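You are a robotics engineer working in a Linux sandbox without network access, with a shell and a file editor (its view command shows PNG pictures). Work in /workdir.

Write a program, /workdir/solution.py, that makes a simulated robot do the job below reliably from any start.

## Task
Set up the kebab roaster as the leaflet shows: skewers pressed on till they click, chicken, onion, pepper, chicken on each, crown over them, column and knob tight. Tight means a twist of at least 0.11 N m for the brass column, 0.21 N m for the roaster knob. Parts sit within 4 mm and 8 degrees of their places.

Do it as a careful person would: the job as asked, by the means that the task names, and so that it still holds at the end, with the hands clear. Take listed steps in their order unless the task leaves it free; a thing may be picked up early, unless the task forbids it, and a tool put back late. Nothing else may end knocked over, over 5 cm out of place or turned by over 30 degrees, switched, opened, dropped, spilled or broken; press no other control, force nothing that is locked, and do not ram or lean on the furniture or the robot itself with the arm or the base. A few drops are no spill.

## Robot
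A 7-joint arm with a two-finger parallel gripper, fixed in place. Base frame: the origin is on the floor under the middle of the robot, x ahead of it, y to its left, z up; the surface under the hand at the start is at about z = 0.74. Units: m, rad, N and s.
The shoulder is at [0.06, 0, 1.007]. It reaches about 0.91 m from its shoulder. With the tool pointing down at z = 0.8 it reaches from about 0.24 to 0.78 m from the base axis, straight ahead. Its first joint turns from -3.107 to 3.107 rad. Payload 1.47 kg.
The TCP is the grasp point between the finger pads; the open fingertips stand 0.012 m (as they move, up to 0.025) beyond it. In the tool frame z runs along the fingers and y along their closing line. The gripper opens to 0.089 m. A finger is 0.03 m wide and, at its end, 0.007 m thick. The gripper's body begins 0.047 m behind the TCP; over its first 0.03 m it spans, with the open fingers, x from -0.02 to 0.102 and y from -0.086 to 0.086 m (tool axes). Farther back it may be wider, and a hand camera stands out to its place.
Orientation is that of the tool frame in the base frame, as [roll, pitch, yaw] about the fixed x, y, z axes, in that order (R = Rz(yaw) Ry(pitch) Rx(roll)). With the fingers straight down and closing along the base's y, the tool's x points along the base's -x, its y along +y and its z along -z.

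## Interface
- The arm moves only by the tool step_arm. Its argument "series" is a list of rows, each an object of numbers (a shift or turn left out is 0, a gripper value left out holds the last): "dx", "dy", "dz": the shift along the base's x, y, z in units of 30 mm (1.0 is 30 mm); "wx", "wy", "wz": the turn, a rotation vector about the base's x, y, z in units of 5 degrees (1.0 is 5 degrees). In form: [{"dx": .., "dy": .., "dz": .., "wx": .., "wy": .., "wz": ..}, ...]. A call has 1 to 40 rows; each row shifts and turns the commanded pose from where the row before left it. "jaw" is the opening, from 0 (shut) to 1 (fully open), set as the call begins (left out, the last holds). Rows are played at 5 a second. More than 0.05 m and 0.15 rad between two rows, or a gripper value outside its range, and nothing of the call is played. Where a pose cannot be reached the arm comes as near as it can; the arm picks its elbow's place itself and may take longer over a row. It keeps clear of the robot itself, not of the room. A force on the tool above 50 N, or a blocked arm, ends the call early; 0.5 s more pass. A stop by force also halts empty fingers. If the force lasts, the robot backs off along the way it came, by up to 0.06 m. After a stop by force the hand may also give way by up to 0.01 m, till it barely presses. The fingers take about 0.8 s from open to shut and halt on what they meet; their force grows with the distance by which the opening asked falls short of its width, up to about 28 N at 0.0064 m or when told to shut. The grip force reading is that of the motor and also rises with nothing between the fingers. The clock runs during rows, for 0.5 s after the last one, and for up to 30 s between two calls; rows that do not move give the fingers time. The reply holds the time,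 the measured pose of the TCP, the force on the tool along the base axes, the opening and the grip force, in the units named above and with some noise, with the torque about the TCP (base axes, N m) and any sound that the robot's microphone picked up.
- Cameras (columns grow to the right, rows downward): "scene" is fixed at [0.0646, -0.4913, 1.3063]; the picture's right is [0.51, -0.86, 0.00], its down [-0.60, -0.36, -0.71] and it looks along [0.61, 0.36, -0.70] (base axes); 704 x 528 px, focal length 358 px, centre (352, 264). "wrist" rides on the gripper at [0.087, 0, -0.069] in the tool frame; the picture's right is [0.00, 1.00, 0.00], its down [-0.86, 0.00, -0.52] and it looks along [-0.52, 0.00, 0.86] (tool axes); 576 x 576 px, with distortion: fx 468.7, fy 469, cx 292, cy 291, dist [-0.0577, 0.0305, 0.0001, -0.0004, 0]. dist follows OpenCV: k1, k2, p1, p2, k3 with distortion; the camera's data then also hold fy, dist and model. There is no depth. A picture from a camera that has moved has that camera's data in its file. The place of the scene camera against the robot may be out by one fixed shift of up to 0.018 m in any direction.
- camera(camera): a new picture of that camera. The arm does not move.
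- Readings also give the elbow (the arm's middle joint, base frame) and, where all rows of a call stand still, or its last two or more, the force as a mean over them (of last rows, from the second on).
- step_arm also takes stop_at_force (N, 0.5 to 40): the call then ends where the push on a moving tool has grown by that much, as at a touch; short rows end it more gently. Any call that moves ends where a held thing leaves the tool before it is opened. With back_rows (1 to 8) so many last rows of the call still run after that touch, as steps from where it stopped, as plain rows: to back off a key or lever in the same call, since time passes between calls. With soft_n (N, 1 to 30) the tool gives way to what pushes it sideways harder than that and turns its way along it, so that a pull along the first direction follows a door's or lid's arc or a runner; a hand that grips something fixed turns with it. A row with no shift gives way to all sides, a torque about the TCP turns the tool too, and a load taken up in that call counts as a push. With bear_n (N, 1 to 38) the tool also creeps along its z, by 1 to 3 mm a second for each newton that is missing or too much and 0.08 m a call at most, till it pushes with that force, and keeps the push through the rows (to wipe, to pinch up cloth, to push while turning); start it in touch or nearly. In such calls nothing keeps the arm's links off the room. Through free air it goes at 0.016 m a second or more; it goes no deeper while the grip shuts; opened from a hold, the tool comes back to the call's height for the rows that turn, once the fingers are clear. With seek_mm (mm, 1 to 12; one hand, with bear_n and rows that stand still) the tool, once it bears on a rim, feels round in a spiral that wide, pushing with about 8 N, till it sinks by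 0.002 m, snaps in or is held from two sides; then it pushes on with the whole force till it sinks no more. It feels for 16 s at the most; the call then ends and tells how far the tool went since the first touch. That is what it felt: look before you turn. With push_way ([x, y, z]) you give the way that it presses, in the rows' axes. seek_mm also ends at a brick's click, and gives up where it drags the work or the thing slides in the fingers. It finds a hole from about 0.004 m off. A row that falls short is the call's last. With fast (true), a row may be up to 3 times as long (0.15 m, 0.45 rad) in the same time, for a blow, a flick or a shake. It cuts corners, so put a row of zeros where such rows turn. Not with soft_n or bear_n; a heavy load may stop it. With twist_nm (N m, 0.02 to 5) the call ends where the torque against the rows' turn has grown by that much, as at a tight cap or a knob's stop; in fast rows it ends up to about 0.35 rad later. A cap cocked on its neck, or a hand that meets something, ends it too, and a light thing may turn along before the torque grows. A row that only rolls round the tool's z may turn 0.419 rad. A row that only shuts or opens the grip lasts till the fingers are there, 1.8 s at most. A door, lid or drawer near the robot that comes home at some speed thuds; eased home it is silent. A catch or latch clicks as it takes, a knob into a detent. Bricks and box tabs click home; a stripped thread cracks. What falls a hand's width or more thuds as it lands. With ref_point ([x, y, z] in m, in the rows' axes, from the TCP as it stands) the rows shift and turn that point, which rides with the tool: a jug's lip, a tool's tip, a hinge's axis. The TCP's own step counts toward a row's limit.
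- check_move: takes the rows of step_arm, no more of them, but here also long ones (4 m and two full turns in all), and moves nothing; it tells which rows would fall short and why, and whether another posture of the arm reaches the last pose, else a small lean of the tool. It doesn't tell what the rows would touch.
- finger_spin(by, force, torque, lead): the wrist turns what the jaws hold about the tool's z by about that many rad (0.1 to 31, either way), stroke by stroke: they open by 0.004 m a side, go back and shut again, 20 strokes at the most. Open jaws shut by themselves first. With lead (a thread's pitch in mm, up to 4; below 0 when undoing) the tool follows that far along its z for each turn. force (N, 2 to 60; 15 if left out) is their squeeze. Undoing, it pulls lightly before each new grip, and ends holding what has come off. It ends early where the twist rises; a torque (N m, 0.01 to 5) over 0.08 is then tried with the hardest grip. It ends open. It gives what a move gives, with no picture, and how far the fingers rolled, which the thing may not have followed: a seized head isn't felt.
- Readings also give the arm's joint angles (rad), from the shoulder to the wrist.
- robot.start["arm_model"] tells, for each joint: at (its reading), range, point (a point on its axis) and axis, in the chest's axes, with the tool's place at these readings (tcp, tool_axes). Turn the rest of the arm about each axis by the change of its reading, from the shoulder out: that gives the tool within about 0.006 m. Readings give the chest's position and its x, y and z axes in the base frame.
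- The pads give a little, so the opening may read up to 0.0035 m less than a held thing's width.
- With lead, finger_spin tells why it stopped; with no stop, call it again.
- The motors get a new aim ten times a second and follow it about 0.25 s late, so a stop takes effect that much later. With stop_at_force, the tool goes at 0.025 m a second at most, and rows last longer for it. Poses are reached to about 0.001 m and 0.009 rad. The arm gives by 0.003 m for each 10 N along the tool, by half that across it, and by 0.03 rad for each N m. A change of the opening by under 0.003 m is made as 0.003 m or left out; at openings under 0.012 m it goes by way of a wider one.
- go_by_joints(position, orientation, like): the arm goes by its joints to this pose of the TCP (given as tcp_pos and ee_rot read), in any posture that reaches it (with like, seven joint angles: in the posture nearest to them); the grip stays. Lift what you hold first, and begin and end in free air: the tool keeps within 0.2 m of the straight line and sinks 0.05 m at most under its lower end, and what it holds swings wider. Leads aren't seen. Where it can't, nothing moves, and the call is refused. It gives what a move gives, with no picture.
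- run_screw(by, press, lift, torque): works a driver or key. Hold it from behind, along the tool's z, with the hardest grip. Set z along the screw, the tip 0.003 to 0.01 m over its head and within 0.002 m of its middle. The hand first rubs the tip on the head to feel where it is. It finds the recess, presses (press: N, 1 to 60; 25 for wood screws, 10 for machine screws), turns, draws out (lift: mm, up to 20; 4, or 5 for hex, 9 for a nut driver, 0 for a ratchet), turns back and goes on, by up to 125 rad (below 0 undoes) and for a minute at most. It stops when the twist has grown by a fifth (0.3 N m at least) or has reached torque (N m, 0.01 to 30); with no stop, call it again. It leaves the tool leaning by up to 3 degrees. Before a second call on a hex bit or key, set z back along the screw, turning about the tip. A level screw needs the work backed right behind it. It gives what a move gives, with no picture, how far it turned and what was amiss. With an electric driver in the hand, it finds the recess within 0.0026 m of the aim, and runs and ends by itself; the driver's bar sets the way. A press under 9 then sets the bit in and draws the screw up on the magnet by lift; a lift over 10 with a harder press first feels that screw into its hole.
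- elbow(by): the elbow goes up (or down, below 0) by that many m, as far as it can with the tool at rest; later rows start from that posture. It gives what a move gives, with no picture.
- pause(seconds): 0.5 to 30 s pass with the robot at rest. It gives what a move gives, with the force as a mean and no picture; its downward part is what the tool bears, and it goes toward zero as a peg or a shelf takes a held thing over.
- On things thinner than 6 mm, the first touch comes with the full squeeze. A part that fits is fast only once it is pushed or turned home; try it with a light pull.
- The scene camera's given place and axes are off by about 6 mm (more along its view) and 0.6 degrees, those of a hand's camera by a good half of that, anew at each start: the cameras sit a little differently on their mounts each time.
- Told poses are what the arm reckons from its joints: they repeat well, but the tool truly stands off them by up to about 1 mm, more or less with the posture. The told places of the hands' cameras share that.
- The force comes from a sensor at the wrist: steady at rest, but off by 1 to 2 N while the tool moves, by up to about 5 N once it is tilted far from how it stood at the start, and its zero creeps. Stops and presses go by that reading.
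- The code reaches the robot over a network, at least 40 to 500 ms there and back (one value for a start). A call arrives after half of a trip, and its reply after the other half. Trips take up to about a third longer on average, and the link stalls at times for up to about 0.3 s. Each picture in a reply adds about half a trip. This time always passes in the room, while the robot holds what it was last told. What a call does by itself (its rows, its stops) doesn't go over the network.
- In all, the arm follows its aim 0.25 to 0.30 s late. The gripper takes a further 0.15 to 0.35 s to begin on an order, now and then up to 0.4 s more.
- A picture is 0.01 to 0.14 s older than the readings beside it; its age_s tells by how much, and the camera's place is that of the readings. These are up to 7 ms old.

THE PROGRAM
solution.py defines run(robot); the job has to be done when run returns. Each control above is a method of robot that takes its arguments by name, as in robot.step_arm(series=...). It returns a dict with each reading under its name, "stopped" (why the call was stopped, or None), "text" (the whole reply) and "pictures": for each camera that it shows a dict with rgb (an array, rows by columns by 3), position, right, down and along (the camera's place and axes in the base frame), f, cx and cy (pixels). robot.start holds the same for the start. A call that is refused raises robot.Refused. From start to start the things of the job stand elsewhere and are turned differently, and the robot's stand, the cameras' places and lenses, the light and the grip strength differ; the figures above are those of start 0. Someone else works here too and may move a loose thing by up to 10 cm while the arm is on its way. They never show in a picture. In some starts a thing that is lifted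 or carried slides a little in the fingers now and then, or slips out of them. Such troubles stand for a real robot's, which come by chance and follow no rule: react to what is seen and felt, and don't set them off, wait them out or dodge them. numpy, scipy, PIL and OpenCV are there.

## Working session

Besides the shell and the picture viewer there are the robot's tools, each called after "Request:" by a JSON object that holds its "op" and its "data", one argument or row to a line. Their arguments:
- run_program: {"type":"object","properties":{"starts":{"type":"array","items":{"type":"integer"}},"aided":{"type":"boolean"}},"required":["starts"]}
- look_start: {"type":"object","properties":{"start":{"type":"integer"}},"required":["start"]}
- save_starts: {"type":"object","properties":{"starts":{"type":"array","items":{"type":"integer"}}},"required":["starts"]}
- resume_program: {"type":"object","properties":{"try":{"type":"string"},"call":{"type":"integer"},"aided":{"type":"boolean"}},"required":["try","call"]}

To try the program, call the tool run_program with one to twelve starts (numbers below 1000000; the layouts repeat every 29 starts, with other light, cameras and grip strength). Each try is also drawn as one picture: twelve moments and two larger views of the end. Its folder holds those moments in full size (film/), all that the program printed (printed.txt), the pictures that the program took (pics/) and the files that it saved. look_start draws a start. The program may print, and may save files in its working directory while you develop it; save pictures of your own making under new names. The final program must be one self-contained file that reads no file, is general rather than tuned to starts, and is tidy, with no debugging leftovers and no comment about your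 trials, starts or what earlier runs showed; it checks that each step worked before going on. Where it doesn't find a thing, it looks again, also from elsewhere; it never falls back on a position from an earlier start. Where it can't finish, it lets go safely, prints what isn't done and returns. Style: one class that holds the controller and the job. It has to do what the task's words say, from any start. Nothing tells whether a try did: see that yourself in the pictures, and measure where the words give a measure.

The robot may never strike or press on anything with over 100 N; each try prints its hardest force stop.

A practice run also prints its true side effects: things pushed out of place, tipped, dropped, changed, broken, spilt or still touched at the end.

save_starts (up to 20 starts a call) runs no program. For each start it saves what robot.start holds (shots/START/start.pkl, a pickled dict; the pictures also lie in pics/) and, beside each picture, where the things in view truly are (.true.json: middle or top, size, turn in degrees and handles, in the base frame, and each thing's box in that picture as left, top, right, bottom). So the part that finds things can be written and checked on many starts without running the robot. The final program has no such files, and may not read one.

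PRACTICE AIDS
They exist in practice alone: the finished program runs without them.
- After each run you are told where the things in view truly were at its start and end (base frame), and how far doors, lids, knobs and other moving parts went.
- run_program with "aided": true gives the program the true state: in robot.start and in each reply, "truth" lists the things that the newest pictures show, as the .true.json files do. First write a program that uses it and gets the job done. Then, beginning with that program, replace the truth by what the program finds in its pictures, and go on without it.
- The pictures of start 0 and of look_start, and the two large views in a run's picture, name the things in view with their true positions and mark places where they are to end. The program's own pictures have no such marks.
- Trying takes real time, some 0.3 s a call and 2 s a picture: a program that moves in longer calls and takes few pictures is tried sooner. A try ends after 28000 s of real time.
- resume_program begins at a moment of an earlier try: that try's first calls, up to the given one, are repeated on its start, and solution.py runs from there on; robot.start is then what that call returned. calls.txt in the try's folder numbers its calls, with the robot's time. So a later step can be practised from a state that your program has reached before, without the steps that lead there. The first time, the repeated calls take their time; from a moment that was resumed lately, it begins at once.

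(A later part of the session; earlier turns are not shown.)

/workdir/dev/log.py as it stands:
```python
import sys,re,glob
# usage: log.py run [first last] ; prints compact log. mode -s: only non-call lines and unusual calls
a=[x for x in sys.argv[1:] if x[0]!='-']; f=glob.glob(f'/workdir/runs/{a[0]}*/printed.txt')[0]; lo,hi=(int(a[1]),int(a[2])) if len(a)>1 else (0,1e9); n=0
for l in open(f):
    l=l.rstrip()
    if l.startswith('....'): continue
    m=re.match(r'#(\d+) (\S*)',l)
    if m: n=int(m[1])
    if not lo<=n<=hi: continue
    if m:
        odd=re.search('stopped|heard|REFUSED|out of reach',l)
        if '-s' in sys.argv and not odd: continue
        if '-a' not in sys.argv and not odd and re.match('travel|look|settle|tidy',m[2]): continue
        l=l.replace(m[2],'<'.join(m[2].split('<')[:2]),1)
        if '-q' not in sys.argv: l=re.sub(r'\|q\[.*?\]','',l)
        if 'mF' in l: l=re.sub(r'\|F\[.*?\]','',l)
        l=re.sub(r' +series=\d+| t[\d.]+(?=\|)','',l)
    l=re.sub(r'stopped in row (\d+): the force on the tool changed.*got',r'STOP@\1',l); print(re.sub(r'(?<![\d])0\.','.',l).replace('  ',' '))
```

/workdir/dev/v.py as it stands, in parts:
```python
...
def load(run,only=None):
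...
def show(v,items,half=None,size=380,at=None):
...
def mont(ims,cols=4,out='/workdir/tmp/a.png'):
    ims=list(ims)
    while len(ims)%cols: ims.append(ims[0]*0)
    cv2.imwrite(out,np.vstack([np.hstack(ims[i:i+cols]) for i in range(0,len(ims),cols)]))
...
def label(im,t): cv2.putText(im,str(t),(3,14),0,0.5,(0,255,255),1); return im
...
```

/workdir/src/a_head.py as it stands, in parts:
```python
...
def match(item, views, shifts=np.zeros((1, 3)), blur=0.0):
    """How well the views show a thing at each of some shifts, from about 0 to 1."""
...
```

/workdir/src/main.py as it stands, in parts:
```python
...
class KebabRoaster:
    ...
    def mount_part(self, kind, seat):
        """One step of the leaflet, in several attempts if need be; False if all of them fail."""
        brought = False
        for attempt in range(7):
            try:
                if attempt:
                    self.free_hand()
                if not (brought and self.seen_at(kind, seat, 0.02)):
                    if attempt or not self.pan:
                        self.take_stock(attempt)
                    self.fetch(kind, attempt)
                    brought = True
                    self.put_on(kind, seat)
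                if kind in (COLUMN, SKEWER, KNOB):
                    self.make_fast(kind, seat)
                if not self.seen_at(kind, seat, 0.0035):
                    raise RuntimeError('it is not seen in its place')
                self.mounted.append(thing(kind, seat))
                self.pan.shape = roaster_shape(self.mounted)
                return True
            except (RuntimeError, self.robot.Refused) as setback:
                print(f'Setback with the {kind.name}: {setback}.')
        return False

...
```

```bash
cd /workdir/dev && cat >> v.py <<'E'
def exam_fits(run):
    out=[]; last=[]
    for l in open(glob.glob(f'/workdir/runs/{run}*/printed.txt')[0]):
        m=re.match(r'#(\d+) look<look_from<examine',l)
        if m: last.append(int(m[1]))
        if l.startswith('   examine moved'): out.append((last,' '.join(re.findall(r'tilt \S+ s \S+',l)).replace('tilt 0.0 ','').replace('tilt ',''))); last=[]
    return out
E
cat > t.py <<'E'
from v import *
ims=[]
for r,lo,k in [('180',263,5),('187',36,2),('192',179,3),('200',98,15)]:
    E=[e for e in exam_fits('019_start'+r) if e[0][0]>lo][:k]
    for (calls,t),v in zip(E,load('019_start'+r,[c[1] for c,_ in E])):
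        v.valid[:]=1; ims.append(label(show(v,[],size=250),f'{r} {calls[0]} {t}'))
mont(ims,5)
E
python3 t.py
```

```text
(no output)
```

View /workdir/tmp/a.png

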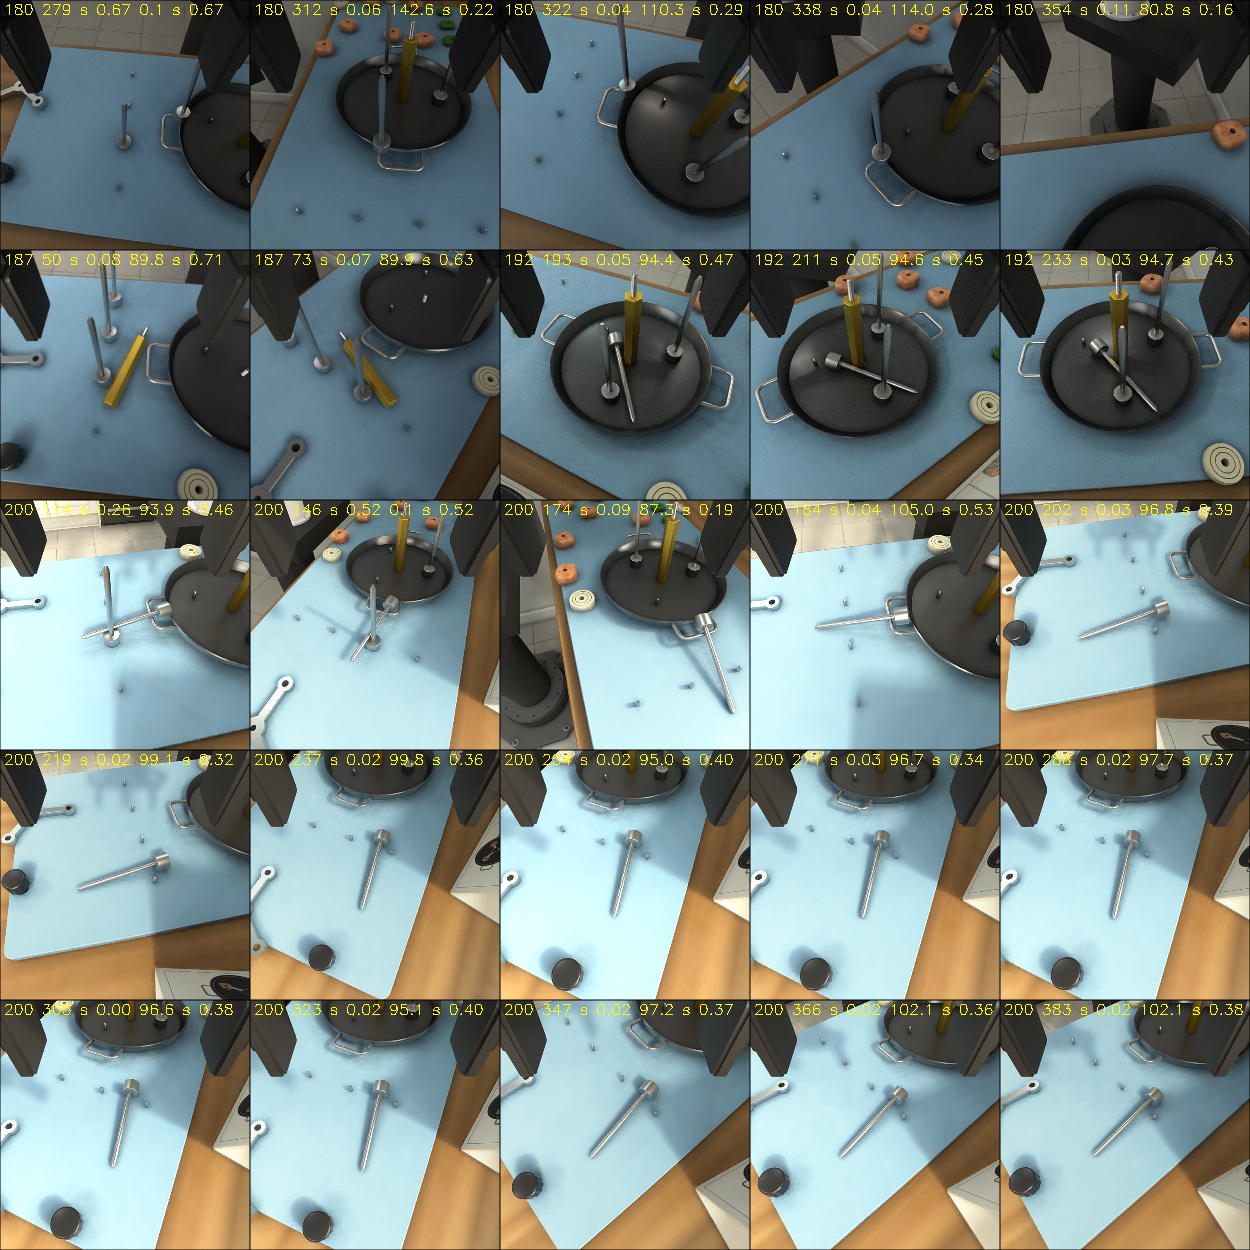

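```bash
cd /workdir; for s in 190 194 201 202; do echo == $s; python3 dev/log.py 019_start$s | awk '/^#/{n=$1} /Setback|DROP|ANEW|REFUSED|out of reach|Traceback|Error/{print n,$0}' | sed 's/Setback with the //' | cut -c1-110 | tail -10 | tr '\n' ';'; echo; done; python3 dev/log.py 019_start190 330 560 | awk '/^#/{n=$1} /STEP|CONFIRM/{print n,$0}' | head -24 | tr '\n' ';'; echo; grep -h -B1 'bear_n' runs/019_start*/printed.txt | grep bear_n | wc -l;  python3 dev/log.py 019_start201 780 930 | grep -e examine -e drag -e choose -e lower -e 'pan \[.*[0-9][0-9]\.' | cut -c1-150 | head -30
```

```text
== 190
#361 DROP onion 13 18;#364 onion: it is not between the fingers.;#467 DROP pepper 11 27;#470 pepper: it is not between the fingers.;#504 pepper: it is not seen in its place.;#504 pepper: it is not seen in its place.;#504 pepper: it is not seen in its place.;#504 pepper: it is not seen in its place.;#504 pepper: it is not seen in its place.;#504 pepper: it is not seen in its place.;
== 194
#337 onion: it is not between the fingers.;#462 DROP pepper 19 23;#465 pepper: it is not between the fingers.;#481 pepper: it is not where it was seen.;#481 pepper: there is no room for the hand.;#519 pepper: there is no room for the hand.;#539 pepper: it is not where it was seen.;#567 #567 drag<fetch bear_n=4 push_way=[0, 0, -1]|[.4703,.3224,.7847]|F[1.5,-1.0,3.9]|T[.02,.16,.01]|gap.0|gf2;#568 pepper: there is no room for the hand.;#599 pepper: there is no room for the hand.;
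== 201
#520 DROP onion 15 28;#523 onion: it is not between the fingers.;#720 DROP chicken 8 15;#723 chicken: it is not between the fingers.;#768 chicken: the fingers met something.;#783 chicken: there is no room for the hand.;#825 chicken: there is no room for the hand.;#869 chicken: there is no room for the hand.;#889 chicken: there is no room for the hand.;#920 chicken: it is not where it was seen.;
== 202
#405 onion: it is not between the fingers.;#463 DROP onion 10 15;#466 onion: it is not between the fingers.;#499 onion: it is not where it was seen.;#515 onion: it is not where it was seen.;#529 onion: it is not where it was seen.;#547 onion: it is not where it was seen.;#563 onion: it is not where it was seen.;#573 onion: it is not where it was seen.;#573 onion: it is not where it was seen.;
   CONFIRM chicken [ .1 -.2 -1. ] .65; STEP onion [.   .065 .0444] real 1633;#349   CONFIRM onion [-.4 -.3 .6] .64;#349 STEP onion [-.0563 -.0325 .0444] real 1685;#364   CONFIRM onion [ .1 -. 12.8] -.01;#364   CONFIRM onion [-.  .  2.5] -.01;#364   CONFIRM onion [ .1 -.2 20.5] -.02;#412   CONFIRM onion [-.  .2 .2] .66;#412 STEP onion [ .0563 -.0325 .0444] real 1963;#451   CONFIRM onion [ .1 .1 13.9] .55;#451   CONFIRM onion [ .3 -.3 13.6] .59;#451   CONFIRM onion [ .2 .2 -. ] .51;#451 STEP pepper [.   .065 .0574] real 2088;#470   CONFIRM pepper [.1 .1 3. ] .14;#470   CONFIRM pepper [ .4 -.1 2.5] .15;#470   CONFIRM pepper [ .3 -.2 2.3] .15;#504   CONFIRM pepper [ .2 .2 13.3] .44;#504   CONFIRM pepper [ .3 .1 13.1] .53;#504   CONFIRM pepper [ .3 .2 13.4] .52;#504   CONFIRM pepper [ .2 .2 13.2] .44;#504   CONFIRM pepper [ .3 .3 13.2] .44;#504   CONFIRM pepper [ .3 . 13. ] .54;#504   CONFIRM pepper [ .4 .3 13. ] .53;#504   CONFIRM pepper [ .2 .2 13.4] .43;
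20
  examine moved 8 chicken [ .4967 -.0211 .754 ] yaw -5 tilt .0 s .38 | chicken [ .4831 -.0166 .7458] yaw 119 tilt 68.1 s .51
  choose inf None
  examine moved 2 chicken [ .4947 -.0233 .754 ] yaw -2 tilt .0 s .41 | chicken [ .4881 -.0078 .7648] yaw 8 tilt 63.1 s .54
  choose 6.68 [ .497 -.014 .816 1.833 -1.   .   .004]
#812 rise<lower stop_at_force=3|[.4964,-.0138,.8224]|F[-1.1,1.9,-.2]|T[-.4,-.17,.11]|gap.0|gf21.8|STOP@4
#813 drag<fetch bear_n=4 push_way=[0, 0, -1]|[.5486,-.0539,.7852]|F[-1.5,2.4,-1.2]|T[-.38,-.19,.13]|gap.0|gf21.9
#814 rise<drag|[.5486,-.0538,.8149]|F[-1.7,2.1,-1.6]|T[-.4,-.21,.16]|gap.0|gf22.4
  examine moved 63 chicken [ .4895 -.0213 .754 ] yaw -15 tilt .0 s .34 | chicken [ .4866 -.0132 .7668] yaw 108 tilt 64.8 s .48
  choose 10.29 [ .508 -.027 .82  .262 .1  .   .001]
#823 rise<lower stop_at_force=3|[.5091,-.0264,.8219]|F[-.8,1.1,.6]|T[-.22,-.17,.01]|gap.0|gf22.3|STOP@6
#824 drag<fetch bear_n=4 push_way=[0, 0, -1]|[.5643,-.0592,.7892]|F[-7.0,4.2,3.4]|T[-.54,-.32,-.17]|gap.0|gf22.4
#825 rise<drag|[.565,-.0612,.818]|F[-1.0,1.2,-.8]|T[-.22,-.19,.01]|gap.0|gf21.8
  examine moved 51 chicken [ .5024 -.0219 .754 ] yaw 79 tilt .0 s .40 | chicken [ .4978 -.0153 .7672] yaw 97 tilt 64.4 s .54
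  choose inf None
  examine moved 8 chicken [ .5104 -.0249 .754 ] yaw 130 tilt .0 s .40 | chicken [ .5127 -.0204 .7653] yaw 124 tilt 89.4 s .49
  choose 6.0 [ .514 -.022 .811 1.571 -1.   .   .004]
#854 rise<lower stop_at_force=3|[.5141,-.021,.8189]|F[-.9,2.1,-.6]|T[-.44,-.12,.18]|gap.0|gf19.9|STOP@3
#855 drag<fetch bear_n=4 push_way=[0, 0, -1]|[.56,-.0524,.7849]|F[-4.0,5.0,5.2]|T[-.46,-.01,.12]|gap.0|gf21.4
#856 rise<drag|[.5595,-.0557,.8121]|F[-1.4,2.3,-1.3]|T[-.41,-.13,.21]|gap.0|gf19.9
  examine moved 70 chicken [ .4917 -.0213 .754 ] yaw -1 tilt .0 s .34 | chicken [ .4926 -.0075 .7709] yaw -12 tilt 72.4 s .47
  choose 7.07 [ .515 -.023 .821 3.403 -.1  .   .001]
#867 rise<lower stop_at_force=3|[.5155,-.0229,.822]|F[-1.1,.8,-.1]|T[-.18,-.22,.03]|gap.0|gf22.6|STOP@5
#868 drag<fetch bear_n=4 push_way=[0, 0, -1]|[.573,-.0662,.7972]|F[-.8,3.3,1.0]|T[-.37,-.14,.0]|gap.0|gf23.0
#869 rise<drag|[.5726,-.0669,.8255]|F[-1.3,1.1,-.9]|T[-.2,-.24,.01]|gap.0|gf23.1
  examine moved 57 chicken [ .5086 -.024  .754 ] yaw 171 tilt .0 s .38 | chicken [ .5105 -.0194 .7652] yaw 123 tilt 89.2 s .45
  choose inf None
  examine moved 9 chicken [ .5039 -.0205 .754 ] yaw 165 tilt .0 s .35 | chicken [ .494 -.0113 .7619] yaw 40 tilt 67.3 s .49
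  choose inf None
  examine moved 5 chicken [ .4984 -.0228 .754 ] yaw 96 tilt .0 s .34 | chicken [ .4955 -.0134 .7687] yaw 90 tilt 61.4 s .47
  choose 5.16 [ .501 -.014 .822 3.927 -.1  .   .002]
```

```bash
cd /workdir && wc -l src/*.py && ls runs | tail -20
```

```text
   686 src/a_head.py
   158 src/b_arm.py
   654 src/c_job.py
  1487 src/main.py
  2985 total
018_start191
018_start192
018_start194
018_start196
018_start197
018_start200
018_start201
018_start202
019_start180
019_start183
019_start187
019_start190
019_start191
019_start192
019_start194
019_start196
019_start197
019_start200
019_start201
019_start202
```

```bash
cd /workdir && sed -n 1,380p src/c_job.py
```

```text
# ---------------------------------------------------------------- the job

COLUMN_TORQUE, KNOB_TORQUE = 0.17, 0.29
FAINTLY_SEEN, SEEN, CLEARLY_SEEN = 0.25, 0.33, 0.42
STUD_TOP = SEAT + COLUMN.height
BAYS = -0.076 * unit(PEGS)  # the places in the pan that leave the most room for the fingers


def recipe():
    """The leaflet's steps in their order, each as a part and its seat in the pan's frame."""
    steps = [(COLUMN, UP * SEAT)] + [(SKEWER, peg + UP * SEAT) for peg in PEGS]
    height = SEAT + COLLAR
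    for kind in (CHICKEN, ONION, PEPPER, CHICKEN):
        steps += [(kind, peg + UP * height) for peg in PEGS]
        height += kind.height
    height = SEAT + SHOULDER_OF_COLUMN
    return steps + [(CROWN, UP * height), (KNOB, UP * (height + CROWN.height))]


class KebabRoaster:
    """A step that goes wrong raises RuntimeError; the work place is then looked over and the step tried again."""

    def __init__(self, robot):
        self.robot = robot
        self.reading = robot.start
        self.mount = np.zeros(6)
        self.board_tint = np.zeros(2)
        self.board = self.leaflet = self.pan = None
        self.held = None  # in the tool frame
        self.mounted = []  # in the pan's frame
        self.loose = []
        self.doubted = []  # finds that a close look did not bear out
        self.blocked = []  # grips at which the fingers met something
        self.take_measured_pose()
        view = make_view(robot.camera(camera='wrist')['pictures']['wrist'])
        self.camera_in_tool = {'told_place': (view.place - self.place) @ self.axes, 'told_axes': self.axes.T @ view.axes}

    # ---- moving

    def measured(self):
        return np.array(self.reading['tcp_pos'], float), Rotation.from_euler('xyz', self.reading['ee_rot']).as_matrix()

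    def take_measured_pose(self):
        self.place, self.axes = self.measured()
        self.heading = np.arctan2(-self.axes[0, 1], self.axes[1, 1])
        self.pitch = np.arctan2(self.axes[:, 2] @ level(self.heading), -self.axes[2, 2])

    def follow(self, poses, step=0.044, rest=2, **options):
        """Moves through poses (place, heading, pitch); False if the arm was stopped."""
        rows = []
        for place, heading, pitch in poses:
            axes = hand(heading, pitch)
            shift, spin = place - self.place, turn_between(self.axes, axes)
            count = int(np.ceil(max(length(shift) / step, length(spin) / 0.145) - 1e-4))
            if count:
                values = np.concatenate([shift / 0.03, np.degrees(spin) / 5]) / count
                rows += [dict(zip(('dx', 'dy', 'dz', 'wx', 'wy', 'wz'), values.tolist()))] * count
            self.place, self.axes, self.heading, self.pitch = np.array(place, float), axes, heading, pitch
        rows += [{'dx': 0.0}] * (rest if rows else 1)
        for first in range(0, len(rows), 40):
            self.reading = self.robot.step_arm(series=rows[first:first + 40], **options)
            stopped = self.reading['stopped'] or self.out_of_reach()
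            if stopped:
                self.take_measured_pose()
            self.check_hold()
            if stopped:
                return False
        return True

    def out_of_reach(self):
        return any(key.startswith('out of reach') for key in self.reading)

    def check_hold(self):
        if self.held and (self.reading['gripper_force'] < 3 or self.reading['finger_gap'] < 0.003):
            self.held = None
            raise RuntimeError('it is not between the fingers')

    def clear_height(self):
        """The height of the TCP at which the hand and its load pass over everything."""
        hang = length(placed(self.held, self.held.shape.points)).max() if self.held and self.held.shape in POSTS else 0
        return CLEAR_Z + max(hang, 0.045 if self.held else 0.025)

    def route(self, place, heading, pitch):
        """Three lists of poses: up, round the shoulder above everything on the table, and down."""
        ends = []
        for p, h, t, roll in ((self.place, self.heading, self.pitch, self.reading['joint angles'][6]),
                              (place, heading, pitch, posture(place, hand(heading, pitch))[0][6])):
            unwound = bearing(p) + np.pi - roll
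            ends.append([bearing(p), length((p - SHOULDER)[:2]), p[2], unwound + wrap(h - unwound), t])
        start, end = np.array(ends)
        share = np.linspace(0, 1, 400)[:, None]
        over = start + (end - start) * share
        over[:, 2] = np.maximum(over[:, 2], self.clear_height())
        if abs((end - start)[3] - (end - start)[0]) > 1.0:
            over[:, 4] *= np.clip(np.abs(share[:, 0] - 0.5) * 4 - 1, 0, 1)
        path = np.concatenate([start + (over[0] - start) * share, over, over[-1] + (end - over[-1]) * share])
        axes = hand(path[:, 3], path[:, 4])
        places = within_reach(SHOULDER * [1, 1, 0] + level(path[:, 0]) * path[:, 1:2] + UP * path[:, 2:3], axes)
        places[400:800] = off_the_walls(self.board, places[400:800], axes[400:800])
        effort = np.maximum(length(np.diff(places, axis=0)) / 0.040, length(np.diff(path[:, 3:], axis=0)) / 0.125)
        legs = []
        for first in (0, 400, 800):
            done = np.cumsum(effort[first:first + 399])
            marks = np.linspace(0, done[-1], int(np.ceil(done[-1] - 1e-3)) + 1)[1:]
            legs.append([(places[i], *path[i, 3:]) for i in first + 1 + np.searchsorted(done, marks - 1e-9)])
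        return legs

    def travel(self, place, heading, pitch, gap=None):
        """Goes to a pose from above; slowly and ready to stop once it is among the things."""
        options = {} if gap is None else {'jaw': float(min(gap / FULL_GAP, 1))}
        goal = [(place, heading, pitch)]
        for attempt in range(3):
            if attempt or abs(self.reading['joint angles'][2]) > 0.7:
                self.tidy_posture()
            up, over, down = self.route(place, heading, pitch)
            if down:
                there = self.follow(up + over, **options) and self.follow(down + goal, stop_at_force=8)
            else:
                there = self.follow(up + over + goal, **options)
            if there:
                return
            if not self.out_of_reach():
                self.blocked.append((place, hand(heading, pitch)))
                raise RuntimeError('the hand met something')
        raise RuntimeError('the arm could not get there')

    def tidy_posture(self):
        """Brings the elbow back up, well above the table."""
        height = max(self.place[2], self.clear_height() + 0.06)
        self.follow([(within_reach(at_height(self.place, height), self.axes), self.heading, self.pitch)], rest=0)
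        radius = np.clip(length((self.place - SHOULDER)[:2]), 0.36, 0.5)
        place = at_height(SHOULDER + radius * level(bearing(self.place)), height)
        self.swing_to(place, hand(bearing(place) + np.pi - np.clip(self.reading['joint angles'][6], -1.8, 1.8), 0.0))

    def swing_to(self, place, axes):
        """Goes to a pose by the joints, with the elbow up; stays where there is no way."""
        try:
            self.reading = self.robot.go_by_joints(position=place.tolist(), like=posture(place, axes)[0].tolist(),
                                                   orientation=Rotation.from_matrix(axes).as_euler('xyz').tolist())
        except self.robot.Refused:
            return
        self.take_measured_pose()

    def settle(self, place, heading, pitch, tolerance):
        """Goes straight to a pose in free air, and trims it by the readings."""
        for _ in range(5):
            now, axes = self.measured()
            if (length((now - place) * [1, 1, 0.5]) < tolerance
                    and length(turn_between(hand(heading, pitch), axes)) < 10 * tolerance):
                return
            self.place = self.place + 0.7 * (now - self.place)
            self.axes = turn(0.7 * turn_between(self.axes, axes)) @ self.axes
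            if not self.follow([(place, heading, pitch)], step=0.02):
                raise RuntimeError('the arm was stopped')

    def rise(self, by, step=0.02, **options):
        return self.follow([(self.place + UP * by, self.heading, self.pitch)], step=step, rest=0, **options)

    def lower(self, by, force, step=0.002):
        """Goes down until something pushes back with a force; gives the way that was left."""
        goal = self.measured()[0][2] - by
        self.rise(-by, step, stop_at_force=force)
        return self.measured()[0][2] - goal

    def set_gap(self, gap):
        self.follow([], jaw=float(min(gap / FULL_GAP, 1)))

    # ---- looking

    def look(self):
        view = remount(make_view(self.robot.camera(camera='wrist')['pictures']['wrist']), self.mount)
        view.board_tint = self.board_tint
        place, axes = self.measured()
        return masked(view, place + corners(hand_boxes(self.reading['finger_gap'])[:3]) @ axes.T)

    def look_from(self, target, distance, heading, pitch):
        """A picture of a target from about that distance, heading and pitch, as the arm allows."""
        headings, pitches, distances = (a.ravel() for a in np.meshgrid(
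            heading + np.radians(np.arange(-180, 180, 10)), pitch + np.arange(-6, 7) * 0.1,
            distance * np.array([0.85, 1, 1.15, 1.3, 1.5])))
        axes = hand(headings, pitches)
        sight = hand(headings, pitches + CAMERA_LEAN)[..., 2]
        places = target - sight * distances[:, None] - axes @ CAMERA_PLACE
        cost = (strain(places, axes) + np.abs(headings - heading) + 2 * np.abs(pitches - pitch)
                + 3 * np.abs(distances / distance - 1))
        cramped = length(off_the_walls(self.board, places, axes) - places) > 0
        cost[cramped | (places[:, 2] < self.clear_height()) | (pitches < -0.8)] = np.inf
        i = cost.argmin()
        if not np.isfinite(cost[i]):
            raise RuntimeError('there is no place to look from')
        self.travel(places[i], headings[i], pitches[i], None if self.held else FULL_GAP)
        return without(self.look(), [self.load()] if self.held else [])

    def look_round(self, side):
        """A picture straight down from high up, at a bearing from the shoulder."""
        self.swing_to(at_height(SHOULDER + 0.4 * level(side), BOARD_Z + 0.42), hand(side + np.pi, -CAMERA_LEAN))
        return self.look()

    def overview(self, attempt):
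        """Pictures of the whole board; each attempt takes them from other sides."""
        away, left = compass(self.board.axes[:, 0]), self.board.axes[:, 1]
        sides = (-0.31, 0.0, 0.31)[::1 if (self.place - self.board.place) @ left < 0 else -1]
        heading = away + np.pi + (0, 0.7, -0.7)[attempt % 3]
        return [self.look_from(self.board.place + side * left, 0.47 + 0.04 * min(attempt, 2), heading, -0.45) for side in sides]

    def survey(self, attempt):
        """Finds the board and the pan, and gauges the hand camera on the pan."""
        self.board = find_board([make_view(self.robot.camera(camera='scene')['pictures']['scene'])])
        self.tidy_posture()
        if self.board.score < 1:
            self.board = find_board([self.look_round(side) for side in (-0.5, 0.1, 0.7)])
        views = self.overview(attempt)
        self.board = find_board(views)
        place = fit_pan(BOWL, views, self.board.place, 0.17).place
        close = [self.look_from(place, 0.28, bearing(place) + side, pitch)
                 for side, pitch in ((0.8, 0.0), (1.9, 0.3), (np.pi, 0.0), (4.4, 0.3), (5.5, -0.2))]
        mount, pan = fit_mount(views, close, place)
        print('   mount', mount, _d(pan))  #DBG
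        if pan.score < SEEN:
            raise RuntimeError('the pan was not found')
        self.mount, self.pan = mount, pan
        self.board = refine(find_board(views), views, [0.02, 0.02, 0], [0, 0, 0.05], (14, 8, 4, 2))
        self.leaflet = find_leaflet(views + close, self.board)
        self.board_tint[:] = tint_of_board(views, self.board)
        return views

    def track_pan(self, views):
        """Follows the pan's small shifts in some pictures; False if it had to be looked for anew."""
        pan = refine(self.pan, views, [0.002, 0.002, 0], [0, 0, 0.02], (3, 2, 2))
        if pan.score < 0.85 * self.pan.score:
            pan = best([pan, fit_pan(pan.shape, views, pan.place, 0.025)])
        print('   pan', 1000 * (pan.place - self.pan.place)[:2], turn_between(self.pan.axes, pan.axes)[2:], round(pan.score, 2))  #DBG
        if pan.score > SEEN:
            self.pan = pan
            return True
        views = [self.look_from(self.pan.place, 0.45, bearing(self.pan.place) + side, -0.3) for side in (2.2, 4.1)]
        pan = fit_pan(pan.shape, views, self.pan.place, 0.17)
        print('   PAN ANEW', _d(pan))  #DBG
        if pan.score < SEEN:
            raise RuntimeError('the pan was not found')
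        self.pan = pan
        return False

    def take_stock(self, attempt):
        """Finds the pan and all the parts that are still loose."""
        views = self.overview(attempt) if self.pan else self.survey(attempt)
        self.track_pan(views)
        self.loose = []
        for kind, count in ((PEPPER, 3), (CHICKEN, 6), (ONION, 3), (COLUMN, 1), (CROWN, 1), (KNOB, 1), (SKEWER, 3)):
            count -= sum(item.shape is kind for item in self.mounted)
            if not count:
                continue
            known = [item for item in self.loose if item.score > SEEN] + [self.pan, self.leaflet]
            rest = [without(view, known) for view in views]
            found = search(kind, rest, self.board, self.board.place, 0.6)
            if kind in POSTS and found[count - 1].score < CLEARLY_SEEN:
                rest = [without(view, [item for item in found if item.score > CLEARLY_SEEN]) for view in rest]
                found += search_fallen(kind, rest, self.board, self.pan, self.board.place, 0.6)
            for item in found:
                item.score -= 0.1 * sum(other.shape is kind and length(middle(other) - middle(item)) < 0.02
                                        for other in self.doubted)
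            print('   stock', kind.name, count, np.round([item.score for item in best(found, count + 2)], 2))  #DBG
            self.loose += best(found, count)

    def examine(self, item, attempt):
        """A close look at a loose thing from several sides; gives its pose."""
        kind, centre = item.shape, middle(item)
        sides = ((1.7, np.pi, -1.7) if attempt else (1.9, -1.9))[::1 if self.reading['joint angles'][6] > 0 else -1]
        views = [without(self.look_from(centre, 0.29, bearing(centre) + side + (0, 0.5, -0.5)[attempt % 3], 0.1), [self.pan])
                 for side in sides]
        fallen = kind in POSTS and tilt(item.axes) > 0.3
        near = (search_fallen(kind, views, self.board, self.pan, centre, 0.08) if fallen
                else search(kind, views, self.board, centre, 0.08))
        nearest = max(near, key=lambda other: other.score - 3 * length(middle(other) - centre), default=item)
        standing, leaning = fit_standing(nearest, views, self.board), fit_leaning(nearest, views)
        print('   examine moved', round(1000 * length(middle(nearest) - centre)), _d(standing), '|', _d(leaning))  #DBG
        found = standing if standing.score > leaning.score - 0.05 else leaning
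        if found.score < (FAINTLY_SEEN if fallen else CLEARLY_SEEN):
            self.doubted.append(item)
            raise RuntimeError('it is not where it was seen')
        outward = unit(found.place - self.board.place) * [1, 1, 0]
        if kind in FOOD and found.axes[:, 2] @ (UP + 0.3 * outward) < 0:
            found = moved(found, spin=found.axes[:, 0] * np.pi)
        return found

    # ---- handling

    def in_pan(self, item):
        return length((cloud(item) - self.pan.place)[:, :2]).min() < BOWL.radius - 0.015

    def load(self):
        """The held thing in the base frame."""
        place, axes = self.measured()
        return thing(self.held.shape, place + axes @ self.held.place, axes @ self.held.axes, self.held.score)

    def watch_load(self, view):
        """Measures how the held thing sits between the fingers."""
        view = remount(Item(**{**vars(view), **self.camera_in_tool, 'valid': np.ones_like(view.valid), 'maps': {}}), self.mount)
        before, self.held = self.held, fit_shifted(self.held, view)
        slid = length(self.held.place - before.place) > (0.0012 if before.score else 0.0025) or self.held.score < FAINTLY_SEEN
        print('   held', _h(before), '|', _h(self.held), 'SLID' * bool(slid))  #DBG
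        if slid and before.shape not in FOOD:
            swung = fit_swung(self.held, view)
            print('   swung', _h(swung))  #DBG
            self.held = swung if swung.score > SEEN else before
            if before.shape not in POSTS or self.held is before:
                raise RuntimeError('it has slid between the fingers')

    def obstacles(self):
        """Points on all the things, and on the wall to the left of the board."""
        wall = np.stack(np.meshgrid(np.arange(-0.6, 0.6, 0.015), WALL, np.arange(0, 0.4, 0.015)), -1).reshape(-1, 3)
        rim = np.concatenate([ring(0.111, 0.023, count=120), ring(0.107, 0.013, count=120)])
        things = [cloud(item) for item in self.loose + [self.pan, self.leaflet]]
        return np.concatenate([placed(self.board, wall), placed(self.pan, rim), *things])

    def ground_gap(self, place, axes, gap):
        """How far the hand is above the board or the table."""
        points = place + np.linspace(*np.split(corners(hand_boxes(gap)), 2, 1), 9).reshape(-1, 3) @ axes.T
        ground = np.interp(beside(self.board, points), [0.003, 0.010], [BOARD_Z, TABLE_Z])
        ground[length((points - self.pan.place)[:, :2]) < BOWL.radius] = BOARD_Z + PAN_FLOOR
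        return (points[:, 2] - ground).min()

    def choose(self, options, lift, sweep=(0,)):
        """The best of some hand poses (cost, place, heading, pitch, gap) that the arm can come down to.

        sweep lists the shifts from there at which the hand needs room.
        """
        costs, places, headings, pitches, gaps = (np.array(column) for column in zip(*options))
        axes, points = hand(headings, pitches), np.concatenate([self.obstacles() - shift for shift in sweep])
        roll = posture(places, axes)[0][:, 6] - self.reading['joint angles'][6]
        costs = costs + strain(places, axes) + strain(places + UP * lift, axes) + 0.04 * np.abs(roll)
        least, choice = np.inf, None
        for i in np.argsort(costs):
            if costs[i] >= least:
                break
            if not clearance(places[i], axes[i], gaps[i], points[::13]):
                continue
            free = clearance(places[i], axes[i], gaps[i], points)
            cost = costs[i] + 8 * max(1 - free / 0.012, 0) ** 3 if free > 0.0005 else np.inf
            cost += 5 * sum(length(place - places[i]) < 0.01 and length(turn_between(way, axes[i])) < 0.3 for place, way in self.blocked)
            if cost < least:
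                least, choice = cost, options[i][1:]
                _free = free  #DBG
        print('   choose', round(least, 2), choice and np.hstack([*choice, _free]).round(3))  #DBG
        if choice is None:
            raise RuntimeError('there is no room for the hand')
        return choice

    def plan_grasp(self, item, crowded):
        options = []
        for point, heading, cost in grips(item, crowded):
            lean = np.arctan2(-item.axes[:, 2] @ level(heading), item.axes[2, 2])
            span = width_across(item, heading)
            for pitch in PITCHES:
                axes, righting = hand(heading, pitch), wrap(pitch - lean)
                place = point - 0.012 * axes[:, 2]
                lift = max(0.002 - self.ground_gap(place, axes, span), 0.001 - self.ground_gap(place, axes, span + 0.016), 0)
                effort = cost + 3 * abs(righting) + 6 * min(beyond_pitches(righting), 1) + pitch ** 2
                effort += 100 * lift if lift < 0.016 else np.inf
                options += [(effort + 40 * (0.016 - room), place + UP * lift, heading, pitch, span + room) for room in (0.016, 0.008)]
        return self.choose(options, 0.03)

    def close_on(self, item):
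        """Shuts the fingers; on food only until they squeeze lightly."""
        if item.shape not in FOOD:
            return self.set_gap(0.0)
        for squeeze in (0.0055, 0.0086, 0.0117):
            self.set_gap(min(width_across(item, self.heading), ONION.width) - squeeze)
            if self.reading['gripper_force'] > 6:
                break

    def grasp(self, item, crowded=False):
        place, heading, pitch, gap = self.plan_grasp(item, crowded)
        self.travel(place + UP * 0.03, heading, pitch, gap)
        again = refine(item, [self.look()], [0.001, 0.001, 0], 0)
        print('   again', 1000 * (again.place - item.place)[:2], round(again.score, 2))  #DBG
        if again.score < min(FAINTLY_SEEN, 0.4 * item.score):
            if not self.in_pan(item):
```

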